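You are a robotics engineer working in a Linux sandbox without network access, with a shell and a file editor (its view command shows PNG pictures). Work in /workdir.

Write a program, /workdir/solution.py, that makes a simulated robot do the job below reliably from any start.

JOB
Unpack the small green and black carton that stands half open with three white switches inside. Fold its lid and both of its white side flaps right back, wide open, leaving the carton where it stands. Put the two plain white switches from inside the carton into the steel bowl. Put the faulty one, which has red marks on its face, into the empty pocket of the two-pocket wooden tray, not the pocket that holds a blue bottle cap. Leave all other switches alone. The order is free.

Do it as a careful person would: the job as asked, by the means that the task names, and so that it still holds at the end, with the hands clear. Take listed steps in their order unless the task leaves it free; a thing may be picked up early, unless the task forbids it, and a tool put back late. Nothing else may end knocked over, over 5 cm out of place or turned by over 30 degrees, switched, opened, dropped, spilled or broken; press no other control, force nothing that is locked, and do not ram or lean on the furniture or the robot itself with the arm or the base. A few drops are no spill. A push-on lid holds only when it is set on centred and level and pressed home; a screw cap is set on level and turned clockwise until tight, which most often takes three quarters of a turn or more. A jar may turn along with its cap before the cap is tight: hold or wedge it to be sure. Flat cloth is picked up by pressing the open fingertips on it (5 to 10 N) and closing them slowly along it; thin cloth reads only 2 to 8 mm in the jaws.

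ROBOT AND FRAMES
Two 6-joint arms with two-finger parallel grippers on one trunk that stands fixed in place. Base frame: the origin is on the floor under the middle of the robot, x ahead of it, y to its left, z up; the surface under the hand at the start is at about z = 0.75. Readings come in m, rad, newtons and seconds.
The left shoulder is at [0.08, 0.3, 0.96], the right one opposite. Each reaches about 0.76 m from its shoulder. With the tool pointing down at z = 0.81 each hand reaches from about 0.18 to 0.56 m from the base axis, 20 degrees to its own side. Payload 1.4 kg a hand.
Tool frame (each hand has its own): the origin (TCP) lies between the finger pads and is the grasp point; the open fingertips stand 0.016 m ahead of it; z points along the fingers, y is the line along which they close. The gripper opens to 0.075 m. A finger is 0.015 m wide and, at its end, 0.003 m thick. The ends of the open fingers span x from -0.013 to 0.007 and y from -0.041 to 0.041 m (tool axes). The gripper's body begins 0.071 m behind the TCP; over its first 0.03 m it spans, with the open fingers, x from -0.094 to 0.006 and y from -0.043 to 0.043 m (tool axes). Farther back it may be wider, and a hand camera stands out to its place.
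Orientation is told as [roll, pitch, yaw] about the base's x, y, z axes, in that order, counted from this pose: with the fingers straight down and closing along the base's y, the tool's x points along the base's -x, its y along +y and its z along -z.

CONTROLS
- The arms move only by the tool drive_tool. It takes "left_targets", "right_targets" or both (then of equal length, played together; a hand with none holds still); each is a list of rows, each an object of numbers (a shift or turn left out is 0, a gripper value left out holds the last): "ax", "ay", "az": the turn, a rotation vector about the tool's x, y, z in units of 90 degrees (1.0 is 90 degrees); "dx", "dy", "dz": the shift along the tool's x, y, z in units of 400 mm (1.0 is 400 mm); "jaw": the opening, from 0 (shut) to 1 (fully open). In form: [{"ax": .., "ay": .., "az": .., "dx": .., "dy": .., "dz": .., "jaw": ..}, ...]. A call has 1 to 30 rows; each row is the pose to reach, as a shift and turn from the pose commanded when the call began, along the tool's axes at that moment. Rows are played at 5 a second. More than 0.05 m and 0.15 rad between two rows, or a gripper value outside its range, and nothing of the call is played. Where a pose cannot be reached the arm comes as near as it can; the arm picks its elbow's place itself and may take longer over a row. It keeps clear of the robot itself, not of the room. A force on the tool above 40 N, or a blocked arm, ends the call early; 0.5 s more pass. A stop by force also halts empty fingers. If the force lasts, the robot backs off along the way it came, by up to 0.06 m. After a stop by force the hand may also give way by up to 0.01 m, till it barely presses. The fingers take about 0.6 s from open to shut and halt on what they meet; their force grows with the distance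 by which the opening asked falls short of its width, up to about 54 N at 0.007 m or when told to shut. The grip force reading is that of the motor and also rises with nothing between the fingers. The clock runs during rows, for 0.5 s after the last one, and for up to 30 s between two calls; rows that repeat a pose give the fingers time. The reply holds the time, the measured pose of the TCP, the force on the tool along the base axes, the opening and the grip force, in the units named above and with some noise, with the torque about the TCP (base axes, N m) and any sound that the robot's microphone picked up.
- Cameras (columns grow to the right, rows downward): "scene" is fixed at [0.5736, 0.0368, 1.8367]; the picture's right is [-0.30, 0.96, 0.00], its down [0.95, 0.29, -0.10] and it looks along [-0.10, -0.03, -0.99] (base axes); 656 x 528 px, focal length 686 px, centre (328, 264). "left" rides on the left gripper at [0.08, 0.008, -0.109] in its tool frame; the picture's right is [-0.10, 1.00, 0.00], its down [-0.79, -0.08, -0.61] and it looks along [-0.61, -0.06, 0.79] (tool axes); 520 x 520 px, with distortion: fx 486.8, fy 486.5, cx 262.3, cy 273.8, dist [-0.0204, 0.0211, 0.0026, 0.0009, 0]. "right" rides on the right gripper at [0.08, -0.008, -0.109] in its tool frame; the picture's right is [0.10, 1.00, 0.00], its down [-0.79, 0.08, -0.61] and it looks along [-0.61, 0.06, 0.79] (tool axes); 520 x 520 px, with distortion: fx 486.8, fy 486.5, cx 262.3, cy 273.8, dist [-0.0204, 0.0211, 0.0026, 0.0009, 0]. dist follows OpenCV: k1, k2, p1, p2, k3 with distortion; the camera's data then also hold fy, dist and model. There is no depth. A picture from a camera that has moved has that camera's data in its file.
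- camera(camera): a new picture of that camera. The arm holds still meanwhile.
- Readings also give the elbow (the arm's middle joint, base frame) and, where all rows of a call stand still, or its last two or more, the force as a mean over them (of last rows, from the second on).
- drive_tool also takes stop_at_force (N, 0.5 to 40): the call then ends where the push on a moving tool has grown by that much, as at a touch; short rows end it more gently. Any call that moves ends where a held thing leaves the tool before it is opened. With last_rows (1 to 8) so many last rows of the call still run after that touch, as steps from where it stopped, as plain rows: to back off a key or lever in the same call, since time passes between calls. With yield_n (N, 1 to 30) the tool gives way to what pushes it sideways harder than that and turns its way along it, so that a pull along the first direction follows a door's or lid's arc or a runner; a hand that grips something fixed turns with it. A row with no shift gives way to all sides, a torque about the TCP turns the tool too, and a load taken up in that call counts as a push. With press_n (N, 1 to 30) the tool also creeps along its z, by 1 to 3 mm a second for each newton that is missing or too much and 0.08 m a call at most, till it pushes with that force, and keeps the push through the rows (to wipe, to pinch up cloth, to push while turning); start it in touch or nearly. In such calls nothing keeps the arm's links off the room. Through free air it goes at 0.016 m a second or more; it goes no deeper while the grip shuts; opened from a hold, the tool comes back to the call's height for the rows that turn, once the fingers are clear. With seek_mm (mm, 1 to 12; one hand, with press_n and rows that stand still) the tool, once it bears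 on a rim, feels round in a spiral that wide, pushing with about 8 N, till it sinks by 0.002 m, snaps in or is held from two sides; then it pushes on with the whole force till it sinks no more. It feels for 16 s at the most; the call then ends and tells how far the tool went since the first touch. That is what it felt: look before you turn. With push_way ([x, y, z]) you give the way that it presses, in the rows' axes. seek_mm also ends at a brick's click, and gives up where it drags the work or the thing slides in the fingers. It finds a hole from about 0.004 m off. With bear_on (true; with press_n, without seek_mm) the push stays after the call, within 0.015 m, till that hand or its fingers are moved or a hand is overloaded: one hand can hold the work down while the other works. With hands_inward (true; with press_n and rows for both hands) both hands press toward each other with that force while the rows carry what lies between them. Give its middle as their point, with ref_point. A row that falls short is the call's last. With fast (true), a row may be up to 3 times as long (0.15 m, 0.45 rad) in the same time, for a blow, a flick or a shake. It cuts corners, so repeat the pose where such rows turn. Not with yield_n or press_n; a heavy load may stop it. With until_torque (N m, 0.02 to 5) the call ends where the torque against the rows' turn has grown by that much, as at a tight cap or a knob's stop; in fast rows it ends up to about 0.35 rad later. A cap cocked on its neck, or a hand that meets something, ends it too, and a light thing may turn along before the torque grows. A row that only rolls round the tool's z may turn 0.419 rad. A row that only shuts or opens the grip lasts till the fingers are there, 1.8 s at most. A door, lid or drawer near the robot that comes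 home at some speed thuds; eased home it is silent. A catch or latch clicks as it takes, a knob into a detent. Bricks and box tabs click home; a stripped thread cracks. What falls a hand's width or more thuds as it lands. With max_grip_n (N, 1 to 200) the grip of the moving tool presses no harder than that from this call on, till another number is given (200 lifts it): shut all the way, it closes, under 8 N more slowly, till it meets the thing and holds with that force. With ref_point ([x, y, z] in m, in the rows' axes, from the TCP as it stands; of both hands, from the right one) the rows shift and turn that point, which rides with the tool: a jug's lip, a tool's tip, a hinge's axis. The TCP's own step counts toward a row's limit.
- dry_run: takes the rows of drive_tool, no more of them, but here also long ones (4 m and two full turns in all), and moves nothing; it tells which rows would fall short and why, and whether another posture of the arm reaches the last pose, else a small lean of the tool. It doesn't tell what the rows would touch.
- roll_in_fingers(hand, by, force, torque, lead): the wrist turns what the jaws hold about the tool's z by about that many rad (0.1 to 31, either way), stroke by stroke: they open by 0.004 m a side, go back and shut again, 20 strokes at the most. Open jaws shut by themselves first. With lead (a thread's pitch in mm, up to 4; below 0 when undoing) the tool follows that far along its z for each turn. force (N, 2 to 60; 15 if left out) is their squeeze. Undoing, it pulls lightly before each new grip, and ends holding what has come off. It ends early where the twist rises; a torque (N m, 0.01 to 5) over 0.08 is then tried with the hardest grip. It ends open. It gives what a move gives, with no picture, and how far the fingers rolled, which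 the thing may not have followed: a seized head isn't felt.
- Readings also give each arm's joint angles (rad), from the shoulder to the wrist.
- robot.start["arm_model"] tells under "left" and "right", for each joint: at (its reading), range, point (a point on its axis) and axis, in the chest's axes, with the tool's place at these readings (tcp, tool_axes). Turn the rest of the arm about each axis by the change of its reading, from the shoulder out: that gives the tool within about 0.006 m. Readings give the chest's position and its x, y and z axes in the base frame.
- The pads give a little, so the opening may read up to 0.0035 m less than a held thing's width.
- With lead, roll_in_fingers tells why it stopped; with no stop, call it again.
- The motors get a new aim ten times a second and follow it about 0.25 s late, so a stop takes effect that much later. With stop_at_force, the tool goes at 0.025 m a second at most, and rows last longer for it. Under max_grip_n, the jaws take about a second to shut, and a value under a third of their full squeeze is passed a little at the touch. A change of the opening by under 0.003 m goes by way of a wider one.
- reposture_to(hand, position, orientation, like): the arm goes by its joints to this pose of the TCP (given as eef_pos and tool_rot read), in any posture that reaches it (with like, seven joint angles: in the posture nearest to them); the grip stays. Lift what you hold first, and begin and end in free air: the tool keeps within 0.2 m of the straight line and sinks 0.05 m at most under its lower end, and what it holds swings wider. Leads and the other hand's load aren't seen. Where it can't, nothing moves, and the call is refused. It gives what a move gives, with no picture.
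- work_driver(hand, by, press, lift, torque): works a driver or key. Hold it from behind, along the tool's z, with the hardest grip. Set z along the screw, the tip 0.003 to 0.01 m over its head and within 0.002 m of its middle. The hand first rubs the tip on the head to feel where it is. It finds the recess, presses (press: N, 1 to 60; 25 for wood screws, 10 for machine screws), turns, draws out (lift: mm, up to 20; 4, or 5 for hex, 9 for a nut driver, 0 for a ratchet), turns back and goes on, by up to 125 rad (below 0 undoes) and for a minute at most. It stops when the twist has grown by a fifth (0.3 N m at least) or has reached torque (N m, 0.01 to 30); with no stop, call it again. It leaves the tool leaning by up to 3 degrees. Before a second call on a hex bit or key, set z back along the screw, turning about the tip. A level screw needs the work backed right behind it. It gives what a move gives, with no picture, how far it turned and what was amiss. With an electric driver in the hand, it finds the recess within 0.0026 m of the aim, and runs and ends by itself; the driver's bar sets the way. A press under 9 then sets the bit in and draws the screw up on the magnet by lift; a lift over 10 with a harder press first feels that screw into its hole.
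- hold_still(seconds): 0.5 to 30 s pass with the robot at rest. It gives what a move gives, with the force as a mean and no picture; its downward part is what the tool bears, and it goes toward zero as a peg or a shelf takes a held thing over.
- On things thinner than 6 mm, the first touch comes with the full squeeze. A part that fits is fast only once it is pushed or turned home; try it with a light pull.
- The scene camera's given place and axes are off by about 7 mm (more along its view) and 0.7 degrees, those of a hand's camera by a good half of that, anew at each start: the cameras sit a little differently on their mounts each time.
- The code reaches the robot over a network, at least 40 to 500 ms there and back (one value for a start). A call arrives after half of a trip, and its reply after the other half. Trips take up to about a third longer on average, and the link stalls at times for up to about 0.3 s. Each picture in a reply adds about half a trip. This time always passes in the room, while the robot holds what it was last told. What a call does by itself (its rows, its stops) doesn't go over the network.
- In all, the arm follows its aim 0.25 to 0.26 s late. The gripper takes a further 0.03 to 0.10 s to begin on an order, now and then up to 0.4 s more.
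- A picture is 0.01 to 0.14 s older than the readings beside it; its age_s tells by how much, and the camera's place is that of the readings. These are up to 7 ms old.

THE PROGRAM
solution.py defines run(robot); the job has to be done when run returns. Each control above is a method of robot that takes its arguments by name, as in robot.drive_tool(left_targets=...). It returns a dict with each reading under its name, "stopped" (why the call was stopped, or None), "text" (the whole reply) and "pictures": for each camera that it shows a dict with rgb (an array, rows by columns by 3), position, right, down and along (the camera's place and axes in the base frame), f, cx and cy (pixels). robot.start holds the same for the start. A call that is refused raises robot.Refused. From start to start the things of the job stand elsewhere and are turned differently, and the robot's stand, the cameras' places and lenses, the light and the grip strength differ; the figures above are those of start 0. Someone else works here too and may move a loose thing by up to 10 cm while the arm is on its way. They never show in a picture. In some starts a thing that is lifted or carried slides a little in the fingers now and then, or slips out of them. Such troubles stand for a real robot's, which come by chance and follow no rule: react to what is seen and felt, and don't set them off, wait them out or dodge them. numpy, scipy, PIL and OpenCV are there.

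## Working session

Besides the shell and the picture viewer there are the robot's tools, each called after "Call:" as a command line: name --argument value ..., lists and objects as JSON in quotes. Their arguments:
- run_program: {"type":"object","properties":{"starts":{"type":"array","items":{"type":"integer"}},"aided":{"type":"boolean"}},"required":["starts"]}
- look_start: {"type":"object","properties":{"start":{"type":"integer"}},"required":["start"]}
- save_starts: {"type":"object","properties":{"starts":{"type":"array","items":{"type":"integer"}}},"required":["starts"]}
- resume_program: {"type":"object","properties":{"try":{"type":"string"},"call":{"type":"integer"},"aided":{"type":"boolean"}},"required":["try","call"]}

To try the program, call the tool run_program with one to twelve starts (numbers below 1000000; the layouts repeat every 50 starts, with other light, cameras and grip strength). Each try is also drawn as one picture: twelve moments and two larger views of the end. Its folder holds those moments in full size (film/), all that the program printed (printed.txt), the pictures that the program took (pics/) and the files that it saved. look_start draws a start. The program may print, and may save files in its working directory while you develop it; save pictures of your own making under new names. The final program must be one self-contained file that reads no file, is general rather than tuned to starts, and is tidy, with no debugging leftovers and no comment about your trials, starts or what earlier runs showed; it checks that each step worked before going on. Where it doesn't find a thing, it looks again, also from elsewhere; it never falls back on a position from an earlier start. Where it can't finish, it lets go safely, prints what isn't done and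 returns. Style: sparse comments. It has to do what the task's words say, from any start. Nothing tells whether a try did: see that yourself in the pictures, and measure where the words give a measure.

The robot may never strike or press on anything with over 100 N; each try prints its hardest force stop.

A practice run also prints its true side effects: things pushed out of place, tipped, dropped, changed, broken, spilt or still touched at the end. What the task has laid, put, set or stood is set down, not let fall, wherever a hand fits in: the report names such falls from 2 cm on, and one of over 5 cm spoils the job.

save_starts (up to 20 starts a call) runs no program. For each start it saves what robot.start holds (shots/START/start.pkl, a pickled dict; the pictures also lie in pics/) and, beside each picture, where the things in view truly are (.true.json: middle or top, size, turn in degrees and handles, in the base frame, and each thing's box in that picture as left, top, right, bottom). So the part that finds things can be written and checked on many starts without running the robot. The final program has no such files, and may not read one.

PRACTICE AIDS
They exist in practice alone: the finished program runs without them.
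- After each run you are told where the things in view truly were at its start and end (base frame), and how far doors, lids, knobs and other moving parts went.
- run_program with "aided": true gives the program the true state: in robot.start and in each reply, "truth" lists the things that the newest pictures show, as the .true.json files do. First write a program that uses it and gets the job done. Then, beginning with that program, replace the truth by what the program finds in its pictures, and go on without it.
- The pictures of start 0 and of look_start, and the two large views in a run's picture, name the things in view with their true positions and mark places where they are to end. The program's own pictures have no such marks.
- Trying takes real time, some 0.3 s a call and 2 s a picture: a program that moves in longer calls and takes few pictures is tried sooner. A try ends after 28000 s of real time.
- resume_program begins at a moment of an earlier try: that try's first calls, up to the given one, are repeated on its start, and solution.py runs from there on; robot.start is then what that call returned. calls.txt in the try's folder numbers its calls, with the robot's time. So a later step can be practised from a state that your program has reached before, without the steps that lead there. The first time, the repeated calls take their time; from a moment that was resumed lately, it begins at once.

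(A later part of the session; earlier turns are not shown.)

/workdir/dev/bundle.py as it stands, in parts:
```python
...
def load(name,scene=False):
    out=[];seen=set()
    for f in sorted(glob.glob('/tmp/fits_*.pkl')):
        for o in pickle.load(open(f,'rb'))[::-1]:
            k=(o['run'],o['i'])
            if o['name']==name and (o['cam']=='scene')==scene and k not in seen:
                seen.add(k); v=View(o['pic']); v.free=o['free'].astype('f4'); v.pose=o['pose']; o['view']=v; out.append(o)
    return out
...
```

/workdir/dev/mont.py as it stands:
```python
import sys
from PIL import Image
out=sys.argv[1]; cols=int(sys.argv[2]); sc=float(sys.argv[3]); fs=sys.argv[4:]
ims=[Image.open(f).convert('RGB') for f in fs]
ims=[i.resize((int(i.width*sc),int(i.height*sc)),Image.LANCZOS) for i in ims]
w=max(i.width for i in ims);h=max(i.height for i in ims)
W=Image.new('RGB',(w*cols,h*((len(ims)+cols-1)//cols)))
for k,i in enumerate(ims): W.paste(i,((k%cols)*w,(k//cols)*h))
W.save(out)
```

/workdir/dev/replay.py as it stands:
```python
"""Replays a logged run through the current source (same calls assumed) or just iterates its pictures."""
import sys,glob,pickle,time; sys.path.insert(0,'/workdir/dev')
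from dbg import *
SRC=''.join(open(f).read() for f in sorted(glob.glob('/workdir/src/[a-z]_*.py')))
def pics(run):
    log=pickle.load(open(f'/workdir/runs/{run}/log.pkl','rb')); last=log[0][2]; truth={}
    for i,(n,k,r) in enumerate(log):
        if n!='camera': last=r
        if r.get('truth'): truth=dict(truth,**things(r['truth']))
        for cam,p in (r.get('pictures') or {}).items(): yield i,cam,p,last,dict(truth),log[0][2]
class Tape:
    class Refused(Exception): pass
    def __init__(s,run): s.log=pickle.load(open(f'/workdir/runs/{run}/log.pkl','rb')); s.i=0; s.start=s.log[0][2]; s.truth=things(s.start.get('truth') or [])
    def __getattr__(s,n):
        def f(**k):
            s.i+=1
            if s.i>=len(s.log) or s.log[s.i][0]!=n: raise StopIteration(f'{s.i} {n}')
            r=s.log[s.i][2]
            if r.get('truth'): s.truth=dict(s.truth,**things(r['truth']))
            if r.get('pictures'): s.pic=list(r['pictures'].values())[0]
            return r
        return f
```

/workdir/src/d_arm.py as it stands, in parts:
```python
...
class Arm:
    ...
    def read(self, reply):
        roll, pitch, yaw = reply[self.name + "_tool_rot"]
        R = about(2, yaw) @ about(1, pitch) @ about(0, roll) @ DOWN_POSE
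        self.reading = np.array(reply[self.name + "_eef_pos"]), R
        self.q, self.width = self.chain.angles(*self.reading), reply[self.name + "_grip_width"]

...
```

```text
cpu 38

start 205: the program ran to its end; ended at 267 s after 108 calls; force stops 0; side effects: none; picture: runs/016_start205/film.png
truly, at the start (base frame, m): small pale green carton lid middle [0.612, -0.02, 0.885], turned to 86.1 degrees (shut 0.0, open 170.0); small pale green carton left flap middle [0.563, 0.065, 0.842], turned to 64.9 degrees (shut 0.0, open 175.0); small pale green carton right flap middle [0.563, -0.105, 0.842], turned to 64.9 degrees (shut 0.0, open 175.0); red-crossed returned switch middle [0.556, -0.02, 0.76], turned 180.0 degrees; divided wooden tray near part top [0.56, -0.28, 0.755], turned -180.0 degrees; piano switch middle [0.556, 0.03, 0.76], turned 180.0 degrees; steel bowl middle [0.623, 0.178, 0.773], turned -116.0 degrees; piano switch middle [0.556, -0.07, 0.76], turned 180.0 degrees; blue bottle cap middle [0.468, -0.28, 0.763], turned -180.0 degrees; plastic cup middle [0.436, 0.21, 0.788], turned -180.0 degrees; divided wooden tray middle [0.516, -0.28, 0.777], turned -180.0 degrees; kitchen scale middle [0.496, 0.44, 0.759], turned 180.0 degrees; kitchen scale tare button middle [0.441, 0.526, 0.769], slid to -0.0 (shut 0.0, open 0.002); piano switch rocker middle [0.556, -0.07, 0.771], turned to 0.0 degrees (shut 0.0, open 10.0); piano switch rocker middle [0.556, 0.03, 0.771], turned to 0.0 degrees (shut 0.0, open 10.0); yellow duster middle [0.675, -0.454, 0.757], its own corners [[0.781, -0.378, 0.751], [0.56, -0.36, 0.753], [0.569, -0.536, 0.751], [0.753, -0.554, 0.751]], 67% lying open
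truly, at the end (base frame, m): small pale green carton lid middle [0.687, -0.02, 0.829], turned to 170.0 degrees (shut 0.0, open 170.0); small pale green carton left flap middle [0.563, 0.111, 0.816], turned to 173.5 degrees (shut 0.0, open 175.0); small pale green carton right flap middle [0.563, -0.151, 0.817], turned to 173.1 degrees (shut 0.0, open 175.0); red-crossed returned switch middle [0.56, -0.28, 0.763], turned -177.0 degrees; divided wooden tray near part top [0.56, -0.28, 0.755], turned 180.0 degrees; piano switch middle [0.637, 0.189, 0.765], turned 121.0 degrees; steel bowl middle [0.622, 0.178, 0.773], turned -116.0 degrees; piano switch middle [0.605, 0.169, 0.765], turned 130.0 degrees; kitchen scale tare button middle [0.441, 0.526, 0.769], slid to -0.0 (shut 0.0, open 0.002); kitchen scale middle [0.496, 0.44, 0.759], turned 180.0 degrees; blue bottle cap middle [0.468, -0.28, 0.763], turned 180.0 degrees; plastic cup middle [0.436, 0.21, 0.788], turned -180.0 degrees; divided wooden tray middle [0.516, -0.28, 0.777], turned 180.0 degrees; piano switch rocker middle [0.56, -0.28, 0.774], turned to 0.0 degrees (shut 0.0, open 10.0)
truly, parts that move: small pale green carton lid turns from 0 (shut) to 170 (open) degrees: 86.1 at the start, 86.1 to 170 on the way, 170 at the end; small pale green carton left flap turns from 0 (shut) to 175 (open) degrees: 64.9 at the start, 64.9 to 173.5 on the way, 173.5 at the end; small pale green carton right flap turns from 0 (shut) to 175 (open) degrees: 64.9 at the start, 64.9 to 173.1 on the way, 173.1 at the end; kitchen scale tare button slides from 0 (shut) to 2 (open) mm: -0 at the start, -0 to -0 on the way, -0 at the end; piano switch rocker turns from 0 (shut) to 10 (open) degrees: 0 at the start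, 0 to 0 on the way, 0 at the end; piano switch rocker turns from 0 (shut) to 10 (open) degrees: 0 at the start, 0 to 0 on the way, 0 at the end; piano switch rocker turns from 0 (shut) to 10 (open) degrees: 0 at the start, 0 to 0 on the way, 0 at the end; piano switch rocker turns from 0 (shut) to 10 (open) degrees: -0 at the start, -0 to -0 on the way, -0 at the end
Looking again: the fingers missed the switch
Done.
cpu 39

start 207: the program ran to its end; ended at 261 s after 97 calls; force stops 0; side effects: none; picture: runs/016_start207/film.png
truly, at the start (base frame, m): small pale green carton lid middle [0.613, -0.02, 0.885], turned to 86.1 degrees (shut 0.0, open 170.0); small pale green carton left flap middle [0.564, 0.065, 0.842], turned to 64.9 degrees (shut 0.0, open 175.0); small pale green carton right flap middle [0.564, -0.105, 0.842], turned to 64.9 degrees (shut 0.0, open 175.0); red-crossed returned switch middle [0.557, -0.02, 0.76], turned 180.0 degrees; divided wooden tray near part top [0.561, -0.28, 0.755], turned -180.0 degrees; piano switch middle [0.557, 0.03, 0.76], turned 180.0 degrees; steel bowl middle [0.636, 0.215, 0.773], turned -61.0 degrees; piano switch middle [0.557, -0.07, 0.76], turned 180.0 degrees; blue bottle cap middle [0.469, -0.28, 0.763], turned -180.0 degrees; plastic cup middle [0.437, 0.21, 0.788], turned -180.0 degrees; divided wooden tray middle [0.517, -0.28, 0.777], turned -180.0 degrees; kitchen scale middle [0.497, 0.44, 0.759], turned 180.0 degrees; kitchen scale tare button middle [0.442, 0.526, 0.769], slid to -0.0 (shut 0.0, open 0.002); yellow duster middle [0.575, -0.454, 0.757], its own corners [[0.681, -0.378, 0.751], [0.46, -0.36, 0.753], [0.469, -0.536, 0.751], [0.653, -0.554, 0.751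]], 67% lying open; piano switch rocker middle [0.557, -0.07, 0.771], turned to 0.0 degrees (shut 0.0, open 10.0); piano switch rocker middle [0.557, 0.03, 0.771], turned to 0.0 degrees (shut 0.0, open 10.0)
truly, at the end (base frame, m): small pale green carton lid middle [0.688, -0.02, 0.829], turned to 170.0 degrees (shut 0.0, open 170.0); small pale green carton left flap middle [0.564, 0.111, 0.817], turned to 173.0 degrees (shut 0.0, open 175.0); small pale green carton right flap middle [0.564, -0.151, 0.816], turned to 175.0 degrees (shut 0.0, open 175.0); red-crossed returned switch middle [0.565, -0.281, 0.763], turned -179.0 degrees; divided wooden tray near part top [0.561, -0.28, 0.755], turned -180.0 degrees; piano switch middle [0.637, 0.198, 0.765], turned 180.0 degrees; steel bowl middle [0.636, 0.215, 0.773], turned -62.0 degrees; piano switch middle [0.639, 0.236, 0.765], turned 168.0 degrees; kitchen scale tare button middle [0.442, 0.526, 0.769], slid to -0.0 (shut 0.0, open 0.002); blue bottle cap middle [0.47, -0.28, 0.763], turned -180.0 degrees; kitchen scale middle [0.497, 0.44, 0.759], turned 180.0 degrees; plastic cup middle [0.437, 0.21, 0.788], turned -180.0 degrees; divided wooden tray middle [0.517, -0.28, 0.777], turned -180.0 degrees; piano switch rocker middle [0.565, -0.281, 0.774], turned to 0.0 degrees (shut 0.0, open 10.0); yellow duster middle [0.575, -0.454, 0.757], its own corners [[0.681, -0.378, 0.751], [0.46, -0.36, 0.753], [0.469, -0.536, 0.751], [0.653, -0.554, 0.751]], 67% lying open
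truly, parts that move: small pale green carton lid turns from 0 (shut) to 170 (open) degrees: 86.1 at the start, 86.1 to 170 on the way, 170 at the end; small pale green carton left flap turns from 0 (shut) to 175 (open) degrees: 64.9 at the start, 64.9 to 173 on the way, 173 at the end; small pale green carton right flap turns from 0 (shut) to 175 (open) degrees: 64.9 at the start, 64.9 to 175 on the way, 175 at the end; kitchen scale tare button slides from 0 (shut) to 2 (open) mm: -0 at the start, -0 to -0 on the way, -0 at the end; piano switch rocker turns from 0 (shut) to 10 (open) degrees: 0 at the start, 0 to 0 on the way, 0 at the end; piano switch rocker turns from 0 (shut) to 10 (open) degrees: 0 at the start, 0 to 0 on the way, -0 at the end; piano switch rocker turns from 0 (shut) to 10 (open) degrees: 0 at the start, 0 to 0 on the way, 0 at the end; amber battery catch turns from 0 (shut) to 12 (open) degrees: -0 at the start, -0 to -0 on the way, -0 at the end
Done.
cpu 33

start 209: the program crashed; ended at 332 s after 150 calls; force stops 0; side effects: parts bowl is still touched; picture: runs/016_start209/film.png
truly, at the start (base frame, m): small pale green carton lid middle [0.621, -0.02, 0.885], turned to 86.1 degrees (shut 0.0, open 170.0); small pale green carton left flap middle [0.572, 0.065, 0.842], turned to 64.9 degrees (shut 0.0, open 175.0); small pale green carton right flap middle [0.572, -0.105, 0.842], turned to 64.9 degrees (shut 0.0, open 175.0); red-crossed returned switch middle [0.565, -0.02, 0.76], turned 180.0 degrees; divided wooden tray near part top [0.569, -0.28, 0.755], turned -180.0 degrees; piano switch middle [0.565, 0.03, 0.76], turned 180.0 degrees; steel bowl middle [0.66, 0.163, 0.773], turned -88.0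 degrees; piano switch middle [0.565, -0.07, 0.76], turned 180.0 degrees; blue bottle cap middle [0.477, -0.28, 0.763], turned -180.0 degrees; plastic cup middle [0.445, 0.21, 0.788], turned -180.0 degrees; divided wooden tray middle [0.525, -0.28, 0.777], turned -180.0 degrees; kitchen scale middle [0.505, 0.44, 0.759], turned 180.0 degrees; kitchen scale tare button middle [0.45, 0.526, 0.769], slid to -0.0 (shut 0.0, open 0.002); yellow duster middle [0.575, -0.454, 0.757], its own corners [[0.681, -0.378, 0.751], [0.46, -0.36, 0.753], [0.469, -0.536, 0.751], [0.653, -0.554, 0.751]], 67% lying open; piano switch rocker middle [0.565, -0.07, 0.771], turned to 0.0 degrees (shut 0.0, open 10.0); piano switch rocker middle [0.565, 0.03, 0.771], turned to 0.0 degrees (shut 0.0, open 10.0)
truly, at the end (base frame, m): small pale green carton lid middle [0.691, -0.01, 0.829], turned to 170.0 degrees (shut 0.0, open 170.0); small pale green carton left flap middle [0.553, 0.107, 0.816], turned to 175.0 degrees (shut 0.0, open 175.0); small pale green carton right flap middle [0.581, -0.154, 0.816], turned to 175.0 degrees (shut 0.0, open 175.0); red-crossed returned switch middle [0.573, -0.281, 0.763], turned 180.0 degrees; divided wooden tray near part top [0.569, -0.28, 0.755], turned -180.0 degrees; piano switch middle [0.673, 0.172, 0.769], turned 135.0 degrees; steel bowl middle [0.655, 0.156, 0.773], turned -91.0 degrees; piano switch middle [0.651, 0.143, 0.765], turned 169.0 degrees; piano switch rocker middle [0.666, 0.165, 0.771], turned to 0.0 degrees (shut 0.0, open 10.0); small pale green carton middle [0.561, -0.024, 0.782], turned -84.0 degrees; plastic cup middle [0.445, 0.21, 0.788], turned -180.0 degrees; kitchen scale middle [0.505, 0.44, 0.759], turned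 180.0 degrees; blue bottle cap middle [0.477, -0.28, 0.763], turned -180.0 degrees; divided wooden tray middle [0.525, -0.28, 0.777], turned -180.0 degrees; driver battery middle [0.852, -0.16, 0.778], turned -164.0 degrees; stubby screwdriver middle [0.67, 0.51, 0.766], turned -110.0 degrees
truly, parts that move: small pale green carton lid turns from 0 (shut) to 170 (open) degrees: 86.1 at the start, 86.1 to 170 on the way, 170 at the end; small pale green carton left flap turns from 0 (shut) to 175 (open) degrees: 64.9 at the start, 64.9 to 175 on the way, 175 at the end; small pale green carton right flap turns from 0 (shut) to 175 (open) degrees: 64.9 at the start, 64.9 to 175 on the way, 175 at the end; kitchen scale tare button slides from 0 (shut) to 2 (open) mm: -0 at the start, -0 to -0 on the way, -0 at the end; piano switch rocker turns from 0 (shut) to 10 (open) degrees: 0 at the start, 0 to 0 on the way, 0 at the end; piano switch rocker turns from 0 (shut) to 10 (open) degrees: 0 at the start, 0 to 0 on the way, 0 at the end; piano switch rocker turns from 0 (shut) to 10 (open) degrees: 0 at the start, 0 to 0 on the way, 0 at the end; piano switch rocker turns from 0 (shut) to 10 (open) degrees: 0 at the start, 0 to 0 on the way, 0 at the end
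Looking again: the fingers missed the switch
Looking again: the left hand doesn't see the bowl where it was
cpu 48
Traceback (most recent call last):
  File "solution.py", line 1268, in run
    try: _run(spy)
         ~~~~^^^^^
  File "solution.py", line 1249, in run
    Job(robot).run()
    ~~~~~~~~~~~~~~^^
  File "solution.py", line 1240, in run
    if self.step():
       ~~~~~~~~~^^
  File "solution.py", line 1226, in step
    return self.put(arm, "tray" if hold.faulty else "bowl" if arm is self.left else "table")
           ~~~~~~~~^^^^^^^^^^^^^^^^^^^^^^^^^^^^^^^^^^^^^^^^^^^^^^^^^^^^^^^^^^^^^^^^^^^^^^^^^
  File "solution.py", line 1190, in put
    arm.follow(place.way[4::4], 0.012)
    ~~~~~~~~~~^^^^^^^^^^^^^^^^^^^^^^^^
  File "solution.py", line 634, in follow
    self.send(np.array(aims))
    ~~~~~~~~~^^^^^^^^^^^^^^^^
  File "solution.py", line 608, in send
    reply = self.robot.drive_tool(**{self.name + "_targets": rows}, **options)
  File "solution.py", line 1261, in f
    r = getattr(s.r, n)(**k); s.log.append((n, k, r))
Refused: row 1 steps farther than a row can; nothing moved

start 210: the program ran to its end; ended at 294 s after 108 calls; force stops 0; side effects: none; picture: runs/016_start210/film.png
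truly, at the start (base frame, m): small pale green carton lid middle [0.6, -0.07, 0.885], turned to 86.1 degrees (shut 0.0, open 170.0); small pale green carton left flap middle [0.551, 0.015, 0.842], turned to 64.9 degrees (shut 0.0, open 175.0); small pale green carton right flap middle [0.551, -0.155, 0.842], turned to 64.9 degrees (shut 0.0, open 175.0); red-crossed returned switch middle [0.544, -0.07, 0.76], turned 180.0 degrees; divided wooden tray near part top [0.548, -0.33, 0.755], turned -180.0 degrees; piano switch middle [0.544, -0.02, 0.76], turned 180.0 degrees; steel bowl middle [0.666, 0.164, 0.773], turned -47.0 degrees; piano switch middle [0.544, -0.12, 0.76], turned 180.0 degrees; blue bottle cap middle [0.456, -0.33, 0.763], turned -180.0 degrees; divided wooden tray middle [0.504, -0.33, 0.777], turned -180.0 degrees; plastic cup middle [0.424, 0.16, 0.788], turned -180.0 degrees; kitchen scale middle [0.484, 0.39, 0.759], turned 180.0 degrees; piano switch rocker middle [0.544, -0.12, 0.771], turned to 0.0 degrees (shut 0.0, open 10.0); yellow duster middle [0.575, -0.504, 0.757], its own corners [[0.681, -0.428, 0.751], [0.46, -0.41, 0.753], [0.469, -0.586, 0.751], [0.653, -0.604, 0.751]], 67% lying open; piano switch rocker middle [0.544, -0.07, 0.771], turned to 0.0 degrees (shut 0.0, open 10.0); small pale green carton middle [0.544, -0.07, 0.782], turned -90.0 degrees
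truly, at the end (base frame, m): small pale green carton lid middle [0.675, -0.07, 0.829], turned to 170.0 degrees (shut 0.0, open 170.0); small pale green carton left flap middle [0.551, 0.061, 0.816], turned to 175.0 degrees (shut 0.0, open 175.0); small pale green carton right flap middle [0.551, -0.201, 0.816], turned to 175.0 degrees (shut 0.0, open 175.0); red-crossed returned switch middle [0.549, -0.329, 0.763], turned 177.0 degrees; divided wooden tray near part top [0.548, -0.33, 0.755], turned -180.0 degrees; piano switch middle [0.661, 0.147, 0.765], turned 161.0 degrees; steel bowl middle [0.666, 0.165, 0.773], turned -48.0 degrees; piano switch middle [0.669, 0.183, 0.765], turned 162.0 degrees; kitchen scale tare button middle [0.429, 0.476, 0.769], slid to -0.0 (shut 0.0, open 0.002); blue bottle cap middle [0.456, -0.33, 0.763], turned -180.0 degrees; kitchen scale middle [0.484, 0.39, 0.759], turned 180.0 degrees; divided wooden tray middle [0.504, -0.33, 0.777], turned -180.0 degrees; plastic cup middle [0.424, 0.16, 0.788], turned -180.0 degrees; piano switch rocker middle [0.549, -0.329, 0.774], turned to 0.0 degrees (shut 0.0, open 10.0); yellow duster middle [0.575, -0.504, 0.757], its own corners [[0.681, -0.428, 0.751], [0.46, -0.41, 0.753], [0.469, -0.586, 0.751], [0.653, -0.604, 0.751]], 67% lying open
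truly, parts that move: small pale green carton lid turns from 0 (shut) to 170 (open) degrees: 86.1 at the start, 86.1 to 170 on the way, 170 at the end; small pale green carton left flap turns from 0 (shut) to 175 (open) degrees: 64.9 at the start, 64.9 to 175 on the way, 175 at the end; small pale green carton right flap turns from 0 (shut) to 175 (open) degrees: 64.9 at the start, 64.9 to 175 on the way, 175 at the end; piano switch rocker turns from 0 (shut) to 10 (open) degrees: 0 at the start, 0 to 0 on the way, 0 at the end; piano switch rocker turns from 0 (shut) to 10 (open) degrees: 0 at the start, 0 to 0 on the way, 0 at the end; kitchen scale tare button slides from 0 (shut) to 2 (open) mm: -0 at the start, -0 to -0 on the way, -0 at the end; piano switch rocker turns from 0 (shut) to 10 (open) degrees: 0 at the start, 0 to 0 on the way, 0 at the end; piano switch rocker turns from 0 (shut) to 10 (open) degrees: -0 at the start, -0 to -0 on the way, -0 at the end
Looking again: the fingers missed the switch
Done.
cpu 39

start 211: the program ran to its end; ended at 252 s after 96 calls; force stops 0; side effects: none; picture: runs/016_start211/film.png
truly, at the start (base frame, m): small pale green carton lid middle [0.564, 0.03, 0.885], turned to 86.1 degrees (shut 0.0, open 170.0); small pale green carton left flap middle [0.515, 0.115, 0.842], turned to 64.9 degrees (shut 0.0, open 175.0); small pale green carton right flap middle [0.515, -0.055, 0.842], turned to 64.9 degrees (shut 0.0, open 175.0); red-crossed returned switch middle [0.508, 0.03, 0.76], turned 180.0 degrees; divided wooden tray near part top [0.512, -0.23, 0.755], turned -180.0 degrees; piano switch middle [0.508, 0.08, 0.76], turned 180.0 degrees; steel bowl middle [0.539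, 0.248, 0.773], turned 78.0 degrees; piano switch middle [0.508, -0.02, 0.76], turned 180.0 degrees; plastic cup middle [0.388, 0.26, 0.788], turned -180.0 degrees; blue bottle cap middle [0.42, -0.23, 0.763], turned -180.0 degrees; divided wooden tray middle [0.468, -0.23, 0.777], turned -180.0 degrees; kitchen scale middle [0.448, 0.49, 0.759], turned 180.0 degrees; piano switch rocker middle [0.508, 0.08, 0.771], turned to 0.0 degrees (shut 0.0, open 10.0); yellow duster middle [0.625, -0.404, 0.757], its own corners [[0.731, -0.328, 0.751], [0.51, -0.31, 0.753], [0.519, -0.486, 0.751], [0.703, -0.504, 0.751]], 67% lying open; kitchen scale tare button middle [0.393, 0.576, 0.769], slid to -0.0 (shut 0.0, open 0.002); piano switch rocker middle [0.508, 0.03, 0.771], turned to 0.0 degrees (shut 0.0, open 10.0)
truly, at the end (base frame, m): small pale green carton lid middle [0.639, 0.03, 0.829], turned to 170.0 degrees (shut 0.0, open 170.0); small pale green carton left flap middle [0.515, 0.161, 0.816], turned to 175.0 degrees (shut 0.0, open 175.0); small pale green carton right flap middle [0.515, -0.101, 0.816], turned to 174.5 degrees (shut 0.0, open 175.0); red-crossed returned switch middle [0.515, -0.23, 0.763], turned -173.0 degrees; divided wooden tray near part top [0.512, -0.23, 0.755], turned 180.0 degrees; piano switch middle [0.536, 0.23, 0.765], turned 169.0 degrees; steel bowl middle [0.539, 0.248, 0.773], turned 78.0 degrees; piano switch middle [0.538, 0.265, 0.767], turned -159.0 degrees; plastic cup middle [0.393, 0.263, 0.788], turned 179.0 degrees; kitchen scale middle [0.448, 0.49, 0.759], turned 180.0 degrees; blue bottle cap middle [0.42, -0.23, 0.763], turned 180.0 degrees; divided wooden tray middle [0.468, -0.23, 0.777], turned 180.0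 degrees; piano switch rocker middle [0.515, -0.23, 0.774], turned to 0.0 degrees (shut 0.0, open 10.0); piano switch rocker middle [0.538, 0.266, 0.778], turned to -0.0 degrees (shut 0.0, open 10.0); piano switch rocker middle [0.536, 0.23, 0.776], turned to 0.0 degrees (shut 0.0, open 10.0); yellow duster middle [0.625, -0.404, 0.757], its own corners [[0.731, -0.328, 0.751], [0.51, -0.31, 0.753], [0.519, -0.486, 0.751], [0.703, -0.504, 0.751]], 67% lying open
truly, parts that move: small pale green carton lid turns from 0 (shut) to 170 (open) degrees: 86.1 at the start, 86.1 to 170 on the way, 170 at the end; small pale green carton left flap turns from 0 (shut) to 175 (open) degrees: 64.9 at the start, 64.9 to 175 on the way, 175 at the end; small pale green carton right flap turns from 0 (shut) to 175 (open) degrees: 64.9 at the start, 64.9 to 174.5 on the way, 174.5 at the end; piano switch rocker turns from 0 (shut) to 10 (open) degrees: 0 at the start, 0 to 0 on the way, 0 at the end; kitchen scale tare button slides from 0 (shut) to 2 (open) mm: -0 at the start, -0 to -0 on the way, -0 at the end; piano switch rocker turns from 0 (shut) to 10 (open) degrees: 0 at the start, 0 to 0 on the way, 0 at the end; piano switch rocker turns from 0 (shut) to 10 (open) degrees: 0 at the start, 0 to 0 on the way, 0 at the end; piano switch rocker turns from 0 (shut) to 10 (open) degrees: -0 at the start, -0 to -0 on the way, -0 at the end
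Done.
cpu 36

start 212: the program ran to its end; ended at 238 s after 98 calls; force stops 0; side effects: none; picture: runs/016_start212/film.png
truly, at the start (base frame, m): small pale green carton lid middle [0.566, 0.021, 0.885], turned to 86.1 degrees (shut 0.0, open 170.0); small pale green carton left flap middle [0.517, 0.106, 0.842], turned to 64.9 degrees (shut 0.0, open 175.0); small pale green carton right flap middle [0.517, -0.064, 0.842], turned to 64.9 degrees (shut 0.0, open 175.0); red-crossed returned switch middle [0.51, 0.021, 0.76], turned 180.0 degrees; divided wooden tray near part top [0.514, -0.239, 0.755], turned -180.0 degrees; piano switch middle [0.51, 0.071, 0.76], turned 180.0 degrees; steel bowl middle [0.578, 0.261, 0.773], turned 88.0 degrees; piano switch middle [0.51, -0.029, 0.76], turned 180.0 degrees; plastic cup middle [0.39, 0.251, 0.788], turned -180.0 degrees; blue bottle cap middle [0.422, -0.239, 0.763], turned -180.0 degrees; divided wooden tray middle [0.47, -0.239, 0.777], turned -180.0 degrees; kitchen scale middle [0.45, 0.481, 0.759], turned -180.0 degrees; yellow duster middle [0.575, -0.454, 0.757], its own corners [[0.681, -0.378, 0.751], [0.46, -0.36, 0.753], [0.469, -0.536, 0.751], [0.653, -0.554, 0.751]], 67% lying open; piano switch rocker middle [0.51, 0.071, 0.771], turned to 0.0 degrees (shut 0.0, open 10.0); piano switch rocker middle [0.51, -0.029, 0.771], turned to 0.0 degrees (shut 0.0, open 10.0); piano switch rocker middle [0.51, 0.021, 0.771], turned to 0.0 degrees (shut 0.0, open 10.0)
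truly, at the end (base frame, m): small pale green carton lid middle [0.641, 0.021, 0.829], turned to 170.0 degrees (shut 0.0, open 170.0); small pale green carton left flap middle [0.517, 0.152, 0.816], turned to 174.0 degrees (shut 0.0, open 175.0); small pale green carton right flap middle [0.517, -0.11, 0.816], turned to 175.0 degrees (shut 0.0, open 175.0); red-crossed returned switch middle [0.517, -0.24, 0.763], turned -176.0 degrees; divided wooden tray near part top [0.514, -0.239, 0.755], turned -180.0 degrees; piano switch middle [0.575, 0.24, 0.765], turned 168.0 degrees; steel bowl middle [0.578, 0.261, 0.773], turned 88.0 degrees; piano switch middle [0.579, 0.28, 0.765], turned -170.0 degrees; plastic cup middle [0.39, 0.251, 0.788], turned -180.0 degrees; kitchen scale middle [0.45, 0.481, 0.759], turned -180.0 degrees; blue bottle cap middle [0.422, -0.239, 0.763], turned -180.0 degrees; divided wooden tray middle [0.47, -0.239, 0.777], turned -180.0 degrees; piano switch rocker middle [0.517, -0.24, 0.774], turned to 0.0 degrees (shut 0.0, open 10.0); yellow duster middle [0.575, -0.454, 0.757], its own corners [[0.681, -0.378, 0.751], [0.46, -0.36, 0.753], [0.469, -0.536, 0.751], [0.653, -0.554, 0.751]], 67% lying open; piano switch rocker middle [0.579, 0.28, 0.776], turned to 0.0 degrees (shut 0.0, open 10.0); piano switch rocker middle [0.575, 0.24, 0.776], turned to 0.0 degrees (shut 0.0, open 10.0)
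truly, parts that move: small pale green carton lid turns from 0 (shut) to 170 (open) degrees: 86.1 at the start, 86.1 to 170 on the way, 170 at the end; small pale green carton left flap turns from 0 (shut) to 175 (open) degrees: 64.9 at the start, 64.9 to 174 on the way, 174 at the end; small pale green carton right flap turns from 0 (shut) to 175 (open) degrees: 64.9 at the start, 64.9 to 175 on the way, 175 at the end; piano switch rocker turns from 0 (shut) to 10 (open) degrees: 0 at the start, 0 to 0 on the way, 0 at the end; piano switch rocker turns from 0 (shut) to 10 (open) degrees: 0 at the start, 0 to 0 on the way, 0 at the end; piano switch rocker turns from 0 (shut) to 10 (open) degrees: 0 at the start, 0 to 0 on the way, 0 at the end; piano switch rocker turns from 0 (shut) to 10 (open) degrees: 0 at the start, 0 to 0 on the way, 0 at the end; piano switch rocker turns from 0 (shut) to 10 (open) degrees: -0 at the start, -0 to -0 on the way, -0 at the end
Done.
cpu 36

start 213: the program ran to its end; ended at 269 s after 97 calls; force stops 0; side effects: none; picture: runs/016_start213/film.png
truly, at the start (base frame, m): small pale green carton lid middle [0.597, -0.02, 0.885], turned to 86.1 degrees (shut 0.0, open 170.0); small pale green carton left flap middle [0.548, 0.065, 0.842], turned to 64.9 degrees (shut 0.0, open 175.0); small pale green carton right flap middle [0.548, -0.105, 0.842], turned to 64.9 degrees (shut 0.0, open 175.0); red-crossed returned switch middle [0.541, -0.02, 0.76], turned 180.0 degrees; divided wooden tray near part top [0.545, -0.28, 0.755], turned -180.0 degrees; piano switch middle [0.541, 0.03, 0.76], turned 180.0 degrees; steel bowl middle [0.553, 0.185, 0.773], turned -148.0 degrees; piano switch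 middle [0.541, -0.07, 0.76], turned 180.0 degrees; blue bottle cap middle [0.453, -0.28, 0.763], turned -180.0 degrees; plastic cup middle [0.421, 0.21, 0.788], turned -180.0 degrees; divided wooden tray middle [0.501, -0.28, 0.777], turned -180.0 degrees; kitchen scale middle [0.481, 0.44, 0.759], turned 180.0 degrees; kitchen scale tare button middle [0.426, 0.526, 0.769], slid to -0.0 (shut 0.0, open 0.002); yellow duster middle [0.575, -0.454, 0.757], its own corners [[0.681, -0.378, 0.751], [0.46, -0.36, 0.753], [0.469, -0.536, 0.751], [0.653, -0.554, 0.751]], 67% lying open; piano switch rocker middle [0.541, -0.07, 0.771], turned to 0.0 degrees (shut 0.0, open 10.0); piano switch rocker middle [0.541, 0.03, 0.771], turned to 0.0 degrees (shut 0.0, open 10.0)
truly, at the end (base frame, m): small pale green carton lid middle [0.672, -0.021, 0.829], turned to 170.0 degrees (shut 0.0, open 170.0); small pale green carton left flap middle [0.547, 0.109, 0.816], turned to 175.0 degrees (shut 0.0, open 175.0); small pale green carton right flap middle [0.549, -0.154, 0.816], turned to 174.7 degrees (shut 0.0, open 175.0); red-crossed returned switch middle [0.545, -0.281, 0.763], turned -177.0 degrees; divided wooden tray near part top [0.545, -0.28, 0.755], turned -180.0 degrees; piano switch middle [0.538, 0.173, 0.765], turned 143.0 degrees; steel bowl middle [0.553, 0.185, 0.773], turned -148.0 degrees; piano switch middle [0.562, 0.201, 0.765], turned 138.0 degrees; kitchen scale tare button middle [0.426, 0.526, 0.769], slid to -0.0 (shut 0.0, open 0.002); blue bottle cap middle [0.453, -0.28, 0.763], turned -180.0 degrees; kitchen scale middle [0.481, 0.44, 0.759], turned 180.0 degrees; plastic cup middle [0.421, 0.21, 0.788], turned -180.0 degrees; divided wooden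 tray middle [0.501, -0.28, 0.777], turned -180.0 degrees; piano switch rocker middle [0.545, -0.281, 0.774], turned to 0.0 degrees (shut 0.0, open 10.0); yellow duster middle [0.575, -0.454, 0.757], its own corners [[0.681, -0.378, 0.751], [0.46, -0.36, 0.753], [0.469, -0.536, 0.751], [0.653, -0.554, 0.751]], 67% lying open; piano switch rocker middle [0.538, 0.173, 0.776], turned to 0.0 degrees (shut 0.0, open 10.0)
truly, parts that move: small pale green carton lid turns from 0 (shut) to 170 (open) degrees: 86.1 at the start, 86.1 to 170 on the way, 170 at the end; small pale green carton left flap turns from 0 (shut) to 175 (open) degrees: 64.9 at the start, 64.9 to 175 on the way, 175 at the end; small pale green carton right flap turns from 0 (shut) to 175 (open) degrees: 64.9 at the start, 64.9 to 174.7 on the way, 174.7 at the end; kitchen scale tare button slides from 0 (shut) to 2 (open) mm: -0 at the start, -0 to -0 on the way, -0 at the end; piano switch rocker turns from 0 (shut) to 10 (open) degrees: 0 at the start, 0 to 0 on the way, 0 at the end; piano switch rocker turns from 0 (shut) to 10 (open) degrees: 0 at the start, 0 to 0 on the way, -0 at the end; piano switch rocker turns from 0 (shut) to 10 (open) degrees: 0 at the start, 0 to 0 on the way, 0 at the end; amber battery catch turns from 0 (shut) to 12 (open) degrees: -0 at the start, -0 to -0 on the way, -0 at the end
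Done.
cpu 35
```

```bash
cd /workdir
cat > dev/events.py <<'E'
import sys; sys.path.insert(0,'dev')
from replay import *
for run in sys.argv[1:]:
    run=run.replace('runs/',''); log=pickle.load(open(f'runs/{run}/log.pkl','rb')); prev={}; last=log[0][2]
    for i,(n,k,r) in enumerate(log):
        if n!='camera': last=r
        if r.get('sound') or 'thud' in r.get('text',''): print(run,i,'SOUND',r.get('sound'),r['text'][-150:])
        if not r.get('truth'): continue
        cur={}
        for t in r['truth']:
            if t['name'] in('steel bowl','plastic cup','divided wooden tray','piano switch','red-crossed returned switch','small pale green carton'): cur.setdefault(t['name'],[]).append(t)
        for name,ts in cur.items():
            for t in ts:
                c=np.array(t['centre']); old=prev.get(name,[])
                d=min([np.linalg.norm(c-o) for o in old] or [0])
                held=min(np.linalg.norm(c-last[a+'_eef_pos']) if last[a+'_grip_width']<.036 else 9 for a in('left','right'))<.04
                if d>.003 and not held: print(run,i,name[:5],t['centre'],t.get('yaw'),t.get('tilt'),f'd {d*1e3:.0f}')
            prev[name]=[np.array(t['centre']) for t in ts]+(prev.get(name,[]) if name=='piano switch' else [])
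E
python3 dev/events.py runs/016_start{204,205,209,210,211,108}; for s in 108 209; do echo == $s; grep -E "at |>>>|align left|close" runs/016_start$s/notes.txt | tail -24 | cut -c1-210; done
```

```text
016_start204 64 piano [0.535, -0.024, 0.76] -177.0 0 d 47
016_start205 61 piano [0.56, -0.016, 0.76] -180.0 0 d 46
016_start209 32 red-c [0.566, -0.02, 0.765] -180.0 4 d 5
016_start209 32 piano [0.566, 0.03, 0.765] -180.0 4 d 5
016_start209 32 piano [0.566, -0.07, 0.765] -180.0 4 d 5
016_start209 32 small [0.567, -0.02, 0.787] -90.0 4 d 5
016_start209 34 red-c [0.566, -0.02, 0.763] -180.0 3 d 3
016_start209 34 small [0.566, -0.02, 0.785] -90.0 3 d 4
016_start209 35 red-c [0.565, -0.02, 0.76] -180.0 0 d 3
016_start209 35 small [0.565, -0.02, 0.782] -90.0 0 d 3
016_start209 64 piano [0.554, -0.03, 0.76] 178.0 0 d 41
016_start209 106 piano [0.671, 0.174, 0.765] 138.0 0 d 4
016_start209 142 piano [0.676, 0.168, 0.769] 125.0 80 d 6
016_start210 64 piano [0.547, -0.077, 0.76] -178.0 0 d 43
016_start211 11 plast [0.393, 0.263, 0.788] 179.0 0 d 4
== 108
[69 t196] align left bowl sc 0.98 n 53 |z| 3.0 moved [-0.9, 3.5] ang [0.0] true [0.0]
[71 t201] align left bowl sc 0.93 n 54 |z| 1.4 moved [0.8, 0.7] ang [0.0] true [0.0]
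[73 t204] align left bowl sc 0.92 n 113 |z| 2.7 moved [-1.7, -0.4] ang [0.0] true [0.0]
[76 t210] align left bowl sc 0.51 n 60 |z| 0.4 moved [0.6, -0.2] ang [0.0] true [0.0]
[76 t210] >>> Looking again: the left hand doesn't see the bowl where it was
[83 t231] align left carton sc 0.89 n 276 |z| 0.9 moved [-0.0, -0.1] ang [-1.0, 170.5, 174.8, 174.7] true [-0.3, 170.0, 174.5, 175.0]
[85 t238] align left bowl sc 1.00 n 59 |z| 2.7 moved [-0.2, 2.2] ang [0.0] true [0.0]
[87 t243] align left bowl sc 0.86 n 59 |z| 1.0 moved [1.0, 0.0] ang [0.0] true [0.0]
[89 t247] align left bowl sc 0.96 n 106 |z| 3.2 moved [-0.9, -2.2] ang [0.0] true [0.0]
[91 t251] align left bowl sc 0.52 n 65 |z| 0.6 moved [0.6, 0.3] ang [0.0] true [0.0]
[91 t251] >>> Looking again: the left hand doesn't see the bowl where it was
[98 t272] align left carton sc 0.91 n 272 |z| 0.8 moved [-0.0, -0.1] ang [-1.1, 170.5, 174.8, 174.8] true [-0.3, 170.0, 174.5, 175.0]
[100 t278] align left bowl sc 1.00 n 52 |z| 2.6 moved [-0.2, 2.2] ang [0.0] true [0.0]
[102 t284] align left bowl sc 0.86 n 59 |z| 0.9 moved [0.9, -0.1] ang [0.0] true [0.0]
[104 t287] align left bowl sc 0.94 n 109 |z| 2.5 moved [-1.0, -2.0] ang [0.0] true [0.0]
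[106 t291] align left bowl sc 0.50 n 65 |z| 0.4 moved [0.4, -0.1] ang [0.0] true [0.0]
[106 t291] >>> Looking again: the left hand doesn't see the bowl where it was
[113 t313] align left carton sc 0.90 n 276 |z| 1.5 moved [-0.0, -0.1] ang [-1.1, 175.5, 174.8, 174.7] true [-0.3, 170.0, 174.5, 175.0]
[115 t319] align left bowl sc 1.00 n 53 |z| 3.3 moved [-0.1, 2.1] ang [0.0] true [0.0]
[117 t324] align left bowl sc 0.95 n 56 |z| 1.0 moved [0.9, 0.2] ang [0.0] true [0.0]
[119 t328] align left bowl sc 0.96 n 115 |z| 2.8 moved [-1.3, -2.2] ang [0.0] true [0.0]
[121 t332] align left bowl sc 0.48 n 64 |z| 0.6 moved [0.7, 0.5] ang [0.0] true [0.0]
[121 t332] >>> Looking again: the left hand doesn't see the bowl where it was
[122 t336] >>> cpu 43
== 209
[91 t214] close 0.82 0.9 moved [-0.7, 0.9] 0.7 red 0.01
[93 t219] align left carton sc 0.94 n 231 |z| 2.1 moved [0.3, -0.5] ang [0.4, 170.4, 173.1, 173.6] true [-0.0, 170.0, 173.3, 174.4]
[94 t223] at switch left cost 0.0 gap 8.5 tilt 34 elbow 66 miss [0.1, 1.1, -1.4] F [-3.2, 2.3, 1.8] w 0.0441 
[98 t231] align left bowl sc 0.87 n 52 |z| 1.1 moved [0.3, 1.1] ang [0.0] true [0.0]
[100 t235] align left bowl sc 0.74 n 66 |z| 2.0 moved [0.6, -0.4] ang [0.0] true [0.0]
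[102 t238] align left bowl sc 0.97 n 101 |z| 2.8 moved [-0.8, -1.3] ang [0.0] true [0.0]
[104 t242] align left bowl sc 0.99 n 67 |z| 1.1 moved [-0.9, 0.1] ang [0.0] true [0.0]
[104 t242] at place left cost 2.7 gap 6.3 tilt 39 elbow 32 miss [-1.0, -0.4, -0.9] F [-6.1, 0.7, 0.4] w 0.0256 ([-28.8, -5.7, 0.1], [2.5, 18.2], 'fall', 5.2)
[110 t258] align left carton sc 0.87 n 292 |z| 2.6 moved [-0.2, 1.4] ang [0.5, 170.3, 173.1, 174.0] true [-0.0, 170.0, 173.3, 174.4]
[110 t258] close 0.77 0.8 moved [-1.4, 1.6] 2.5 red -0.026
[112 t262] align left carton sc 0.95 n 175 |z| 1.1 moved [0.1, -0.4] ang [0.8, 170.4, 173.1, 174.2] true [-0.0, 170.0, 173.3, 174.4]
[114 t266] at switch left cost 1.5 gap 7.7 tilt 38 elbow 32 miss [0.2, 1.2, -0.9] F [6.3, -6.0, -0.3] w 0.0436 
[118 t275] align left bowl sc 0.91 n 52 |z| 0.9 moved [-0.2, 0.8] ang [0.0] true [0.0]
[120 t280] align left bowl sc 0.82 n 71 |z| 1.3 moved [0.6, -0.1] ang [0.0] true [0.0]
[122 t284] align left bowl sc 0.93 n 99 |z| 1.2 moved [-0.6, -1.0] ang [0.0] true [0.0]
[129 t292] align left bowl sc 0.50 n 42 |z| 2.8 moved [-0.6, 0.9] ang [0.0] true [0.0]
[129 t292] >>> Looking again: the left hand doesn't see the bowl where it was
[135 t310] align left carton sc 0.88 n 291 |z| 1.8 moved [-0.0, 0.1] ang [1.8, 169.2, 175.1, 174.0] true [1.7, 170.0, 175.0, 174.4]
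[137 t315] align left bowl sc 0.81 n 54 |z| 0.9 moved [0.4, 0.2] ang [0.0] true [0.0]
[139 t319] align left bowl sc 0.91 n 54 |z| 1.4 moved [0.5, -0.9] ang [0.0] true [0.0]
[141 t322] align left bowl sc 0.89 n 80 |z| 1.6 moved [-1.3, 0.1] ang [0.0] true [0.0]
[148 t330] align left bowl sc 1.00 n 58 |z| 2.1 moved [-0.3, 0.1] ang [0.0] true [0.0]
[148 t330] at place left cost 6.2 gap 6.2 tilt 35 elbow 34 miss [-4.5, 2.3, -6.8] F [-4.5, 0.4, 9.0] w 0.0258 ([14.9, 4.8, -1.5], [-7.3, -20.0], 'fall', 10.6)
[149 t332] >>> cpu 48
```

```bash
cd /workdir; grep -E "pushed|align" runs/016_start209/notes.txt | sed -n 11,18p | cut -c1-200; grep -E "pushed|align" runs/016_start211/notes.txt | head -5| cut -c1-200; ls runs/016_start209/dbg | tr '\n' ' '; python3 dev/mont.py /tmp/v.png 4 0.85 runs/016_start108/dbg/{071,073,076}_bowl.jpg runs/016_start209/dbg/032*.jpg runs/016_start209/dbg/{120,122,129,148}_bowl.jpg
```

```text
[23 t64] align right carton sc 0.85 n 449 |z| 1.9 moved [1.4, 0.3] ang [0.3, 90.1, 172.9, 174.2] true [-0.0, 86.1, 173.1, 174.2]
[23 t64] align right carton sc 0.99 n 448 |z| 0.2 moved [-0.1, -0.0] ang [0.3, 86.1, 173.0, 174.3] true [-0.0, 86.1, 173.1, 174.2]
[27 t75] align right carton sc 0.99 n 449 |z| 0.5 moved [0.5, 0.2] ang [0.2, 86.1, 173.0, 174.3] true [-0.0, 86.1, 173.1, 174.2]
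[27 t75] align right carton sc 0.99 n 449 |z| 0.2 moved [0.0, -0.0] ang [0.3, 86.1, 173.0, 174.3] true [-0.0, 86.1, 173.1, 174.2]
[29 t79] align right carton sc 0.98 n 182 |z| 0.7 moved [0.4, -0.2] ang [0.2, 85.8, 173.0, 174.3] true [-0.0, 86.1, 173.1, 174.2]
[34 t90] pushed right 3 tilt 54 elbow 34 miss [-0.4, 0.9, -0.2] err [0.3, -0.3, -0.4, 1.4, -2.4, -0.0] [0.1, -12.2, -1.8, 3.2, -0.7, 0.7]
[37 t96] align right carton sc 0.92 n 405 |z| 1.1 moved [-0.8, 0.4] ang [0.3, 170.6, 173.5, 174.3] true [-0.0, 170.0, 173.2, 174.3]
[37 t96] align right carton sc 0.92 n 405 |z| 0.2 moved [-0.1, 0.0] ang [0.3, 170.6, 173.5, 174.4] true [-0.0, 170.0, 173.2, 174.3]
[7 t20] align left carton sc 0.93 n 426 |z| 2.0 moved [0.0, 0.1] ang [-0.1, 85.6, 63.8, 65.4] true [-0.0, 86.1, 64.9, 64.9]
[7 t20] align left carton sc 0.93 n 427 |z| 0.3 moved [0.0, 0.0] ang [-0.1, 85.5, 63.7, 65.4] true [-0.0, 86.1, 64.9, 64.9]
[9 t28] align left carton sc 0.80 n 275 |z| 1.2 moved [-0.4, -0.5] ang [0.3, 86.6, 65.2, 67.0] true [-0.0, 86.1, 64.9, 64.9]
[10 t34] pushed left 4 tilt 69 elbow 130 miss [0.2, 1.3, 0.0] err [-0.2, -0.5, -0.5, -2.0, 1.7, -0.3] [-0.9, -7.1, -0.5, 1.7, -0.2, 1.5]
[13 t41] align left carton sc 0.92 n 438 |z| 1.2 moved [0.2, 0.2] ang [-0.2, 85.7, 175.3, 65.0] true [-0.0, 86.1, 175.0, 64.9]
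007_carton.jpg 009_carton.jpg 013_carton.jpg 017_carton.jpg 019_carton.jpg 023_carton.jpg 027_carton.jpg 029_carton.jpg 037_carton.jpg 039_sw.jpg 041_carton.jpg 041_close.jpg 043_carton.jpg 049_tray.jpg 051_tray.jpg 053_tray.jpg 055_tray.jpg 059_sw.jpg 061_carton.jpg 061_close.jpg 063_carton.jpg 072_sw.jpg 074_carton.jpg 074_close.jpg 076_carton.jpg 081_carton.jpg 083_carton.jpg 085_carton.jpg 089_sw.jpg 091_carton.jpg 091_close.jpg 093_carton.jpg 098_bowl.jpg 100_bowl.jpg 102_bowl.jpg 104_bowl.jpg 108_sw.jpg 110_carton.jpg 110_close.jpg 112_carton.jpg 118_bowl.jpg 120_bowl.jpg 122_bowl.jpg 129_bowl.jpg 135_carton.jpg 137_bowl.jpg 139_bowl.jpg 141_bowl.jpg 148_bowl.jpg Traceback (most recent call last):
  File "/workdir/dev/mont.py", line 4, in <module>
    ims=[Image.open(f).convert('RGB') for f in fs]
         ~~~~~~~~~~^^^
    fp = builtins.open(filename, "rb")
FileNotFoundError: [Errno 2] No such file or directory: 'runs/016_start209/dbg/032*.jpg'
```

View /tmp/v.png

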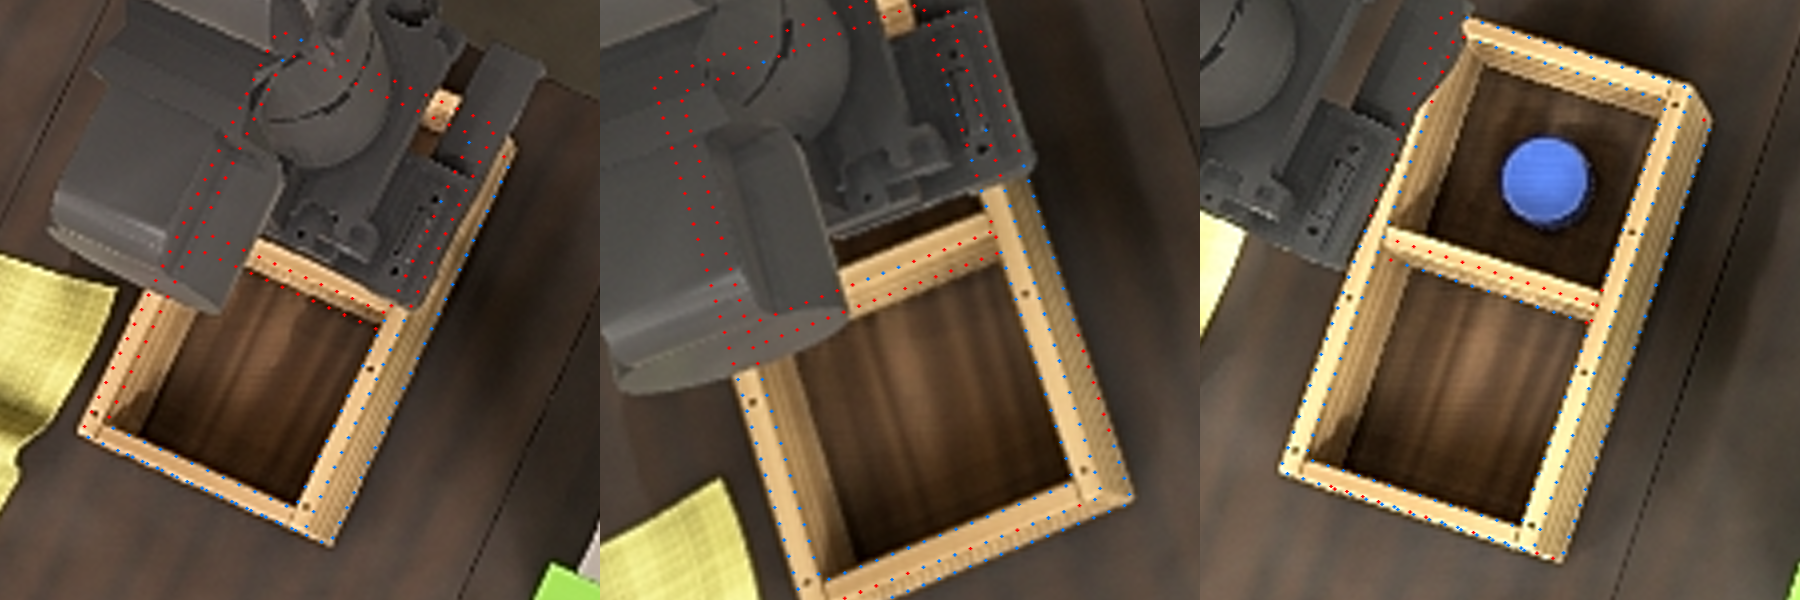

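```bash
cd /workdir; python3 dev/mont.py /tmp/v.png 4 0.85 runs/016_start108/dbg/{071,073,076}_bowl.jpg runs/016_start209/dbg/{104,120,122,129,148}_bowl.jpg; python3 - <<'E'
import pickle,numpy as np
log=pickle.load(open('/workdir/runs/016_start209/log.pkl','rb'))
for i in list(range(30,36))+list(range(121,131))+list(range(141,150)):
    n,k,r=log[i]; a='right' if i<50 else 'left'
    print(i,n,len(k.get(a+'_targets',[])),r.get(a+'_eef_pos'),r.get(a+'_contact_force'),r.get(a+'_grip_width'), 'truth' in r and bool(r['truth']))
E
```

```text
30 drive_tool 29 [0.682, -0.0138, 0.8519] [-8.5, -3.2, 0.1] 0.0001 True
31 drive_tool 2 [0.6847, -0.0143, 0.8519] [4.0, 3.0, 1.1] 0.0001 True
32 drive_tool 2 [0.6834, -0.016, 0.8457] [4.7, 1.6, 1.2] 0.0001 True
33 drive_tool 2 [0.6796, -0.0164, 0.8449] [-2.7, -1.4, -0.7] 0.0001 True
34 drive_tool 2 [0.6817, -0.0162, 0.8483] [-0.3, 0.2, -0.8] 0.0001 True
35 drive_tool 6 [0.6798, -0.0153, 0.8816] [8.4, 3.3, -1.3] 0.0001 True
121 drive_tool 9 [0.6355, 0.171, 0.8288] [-1.4, 0.7, 1.0] 0.0258 True
122 camera 0 None None None True
123 drive_tool 9 [0.6409, 0.154, 0.79] [-10.3, 1.0, 1.2] 0.0258 True
124 drive_tool 2 [0.6419, 0.154, 0.7903] [-1.7, -0.4, 2.0] 0.0258 True
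125 drive_tool 2 [0.6408, 0.1532, 0.7897] [7.2, 0.1, 3.2] 0.0258 True
126 drive_tool 2 [0.6408, 0.1539, 0.7891] [-2.7, 0.8, 3.9] 0.0258 True
127 drive_tool 2 [0.6395, 0.1536, 0.7888] [-0.1, -0.1, 3.8] 0.0258 True
128 drive_tool 2 [0.6383, 0.1545, 0.7842] [-2.3, 0.5, 3.2] 0.0258 True
129 camera 0 None None None True
130 drive_tool 12 [0.6365, 0.1566, 0.8572] [6.5, 0.2, -1.0] 0.0258 True
141 camera 0 None None None True
142 drive_tool 9 [0.6546, 0.1404, 0.805] [-5.8, 1.9, 1.7] 0.0258 True
143 drive_tool 2 [0.6557, 0.1378, 0.804] [5.0, -0.9, 5.9] 0.0258 True
144 drive_tool 2 [0.654, 0.1381, 0.8022] [-10.6, 2.3, 4.7] 0.0258 True
145 drive_tool 2 [0.6543, 0.1377, 0.8014] [-3.6, 0.8, 8.2] 0.0258 True
146 drive_tool 2 [0.6541, 0.1384, 0.8007] [-11.3, 3.3, 7.8] 0.0258 True
147 drive_tool 2 [0.6534, 0.138, 0.8] [-4.5, 0.4, 9.0] 0.0258 True
148 camera 0 None None None True
149 drive_tool 3 [0.6406, 0.1431, 0.7767] [1.2, -0.8, 4.9] 0.0336 True
```

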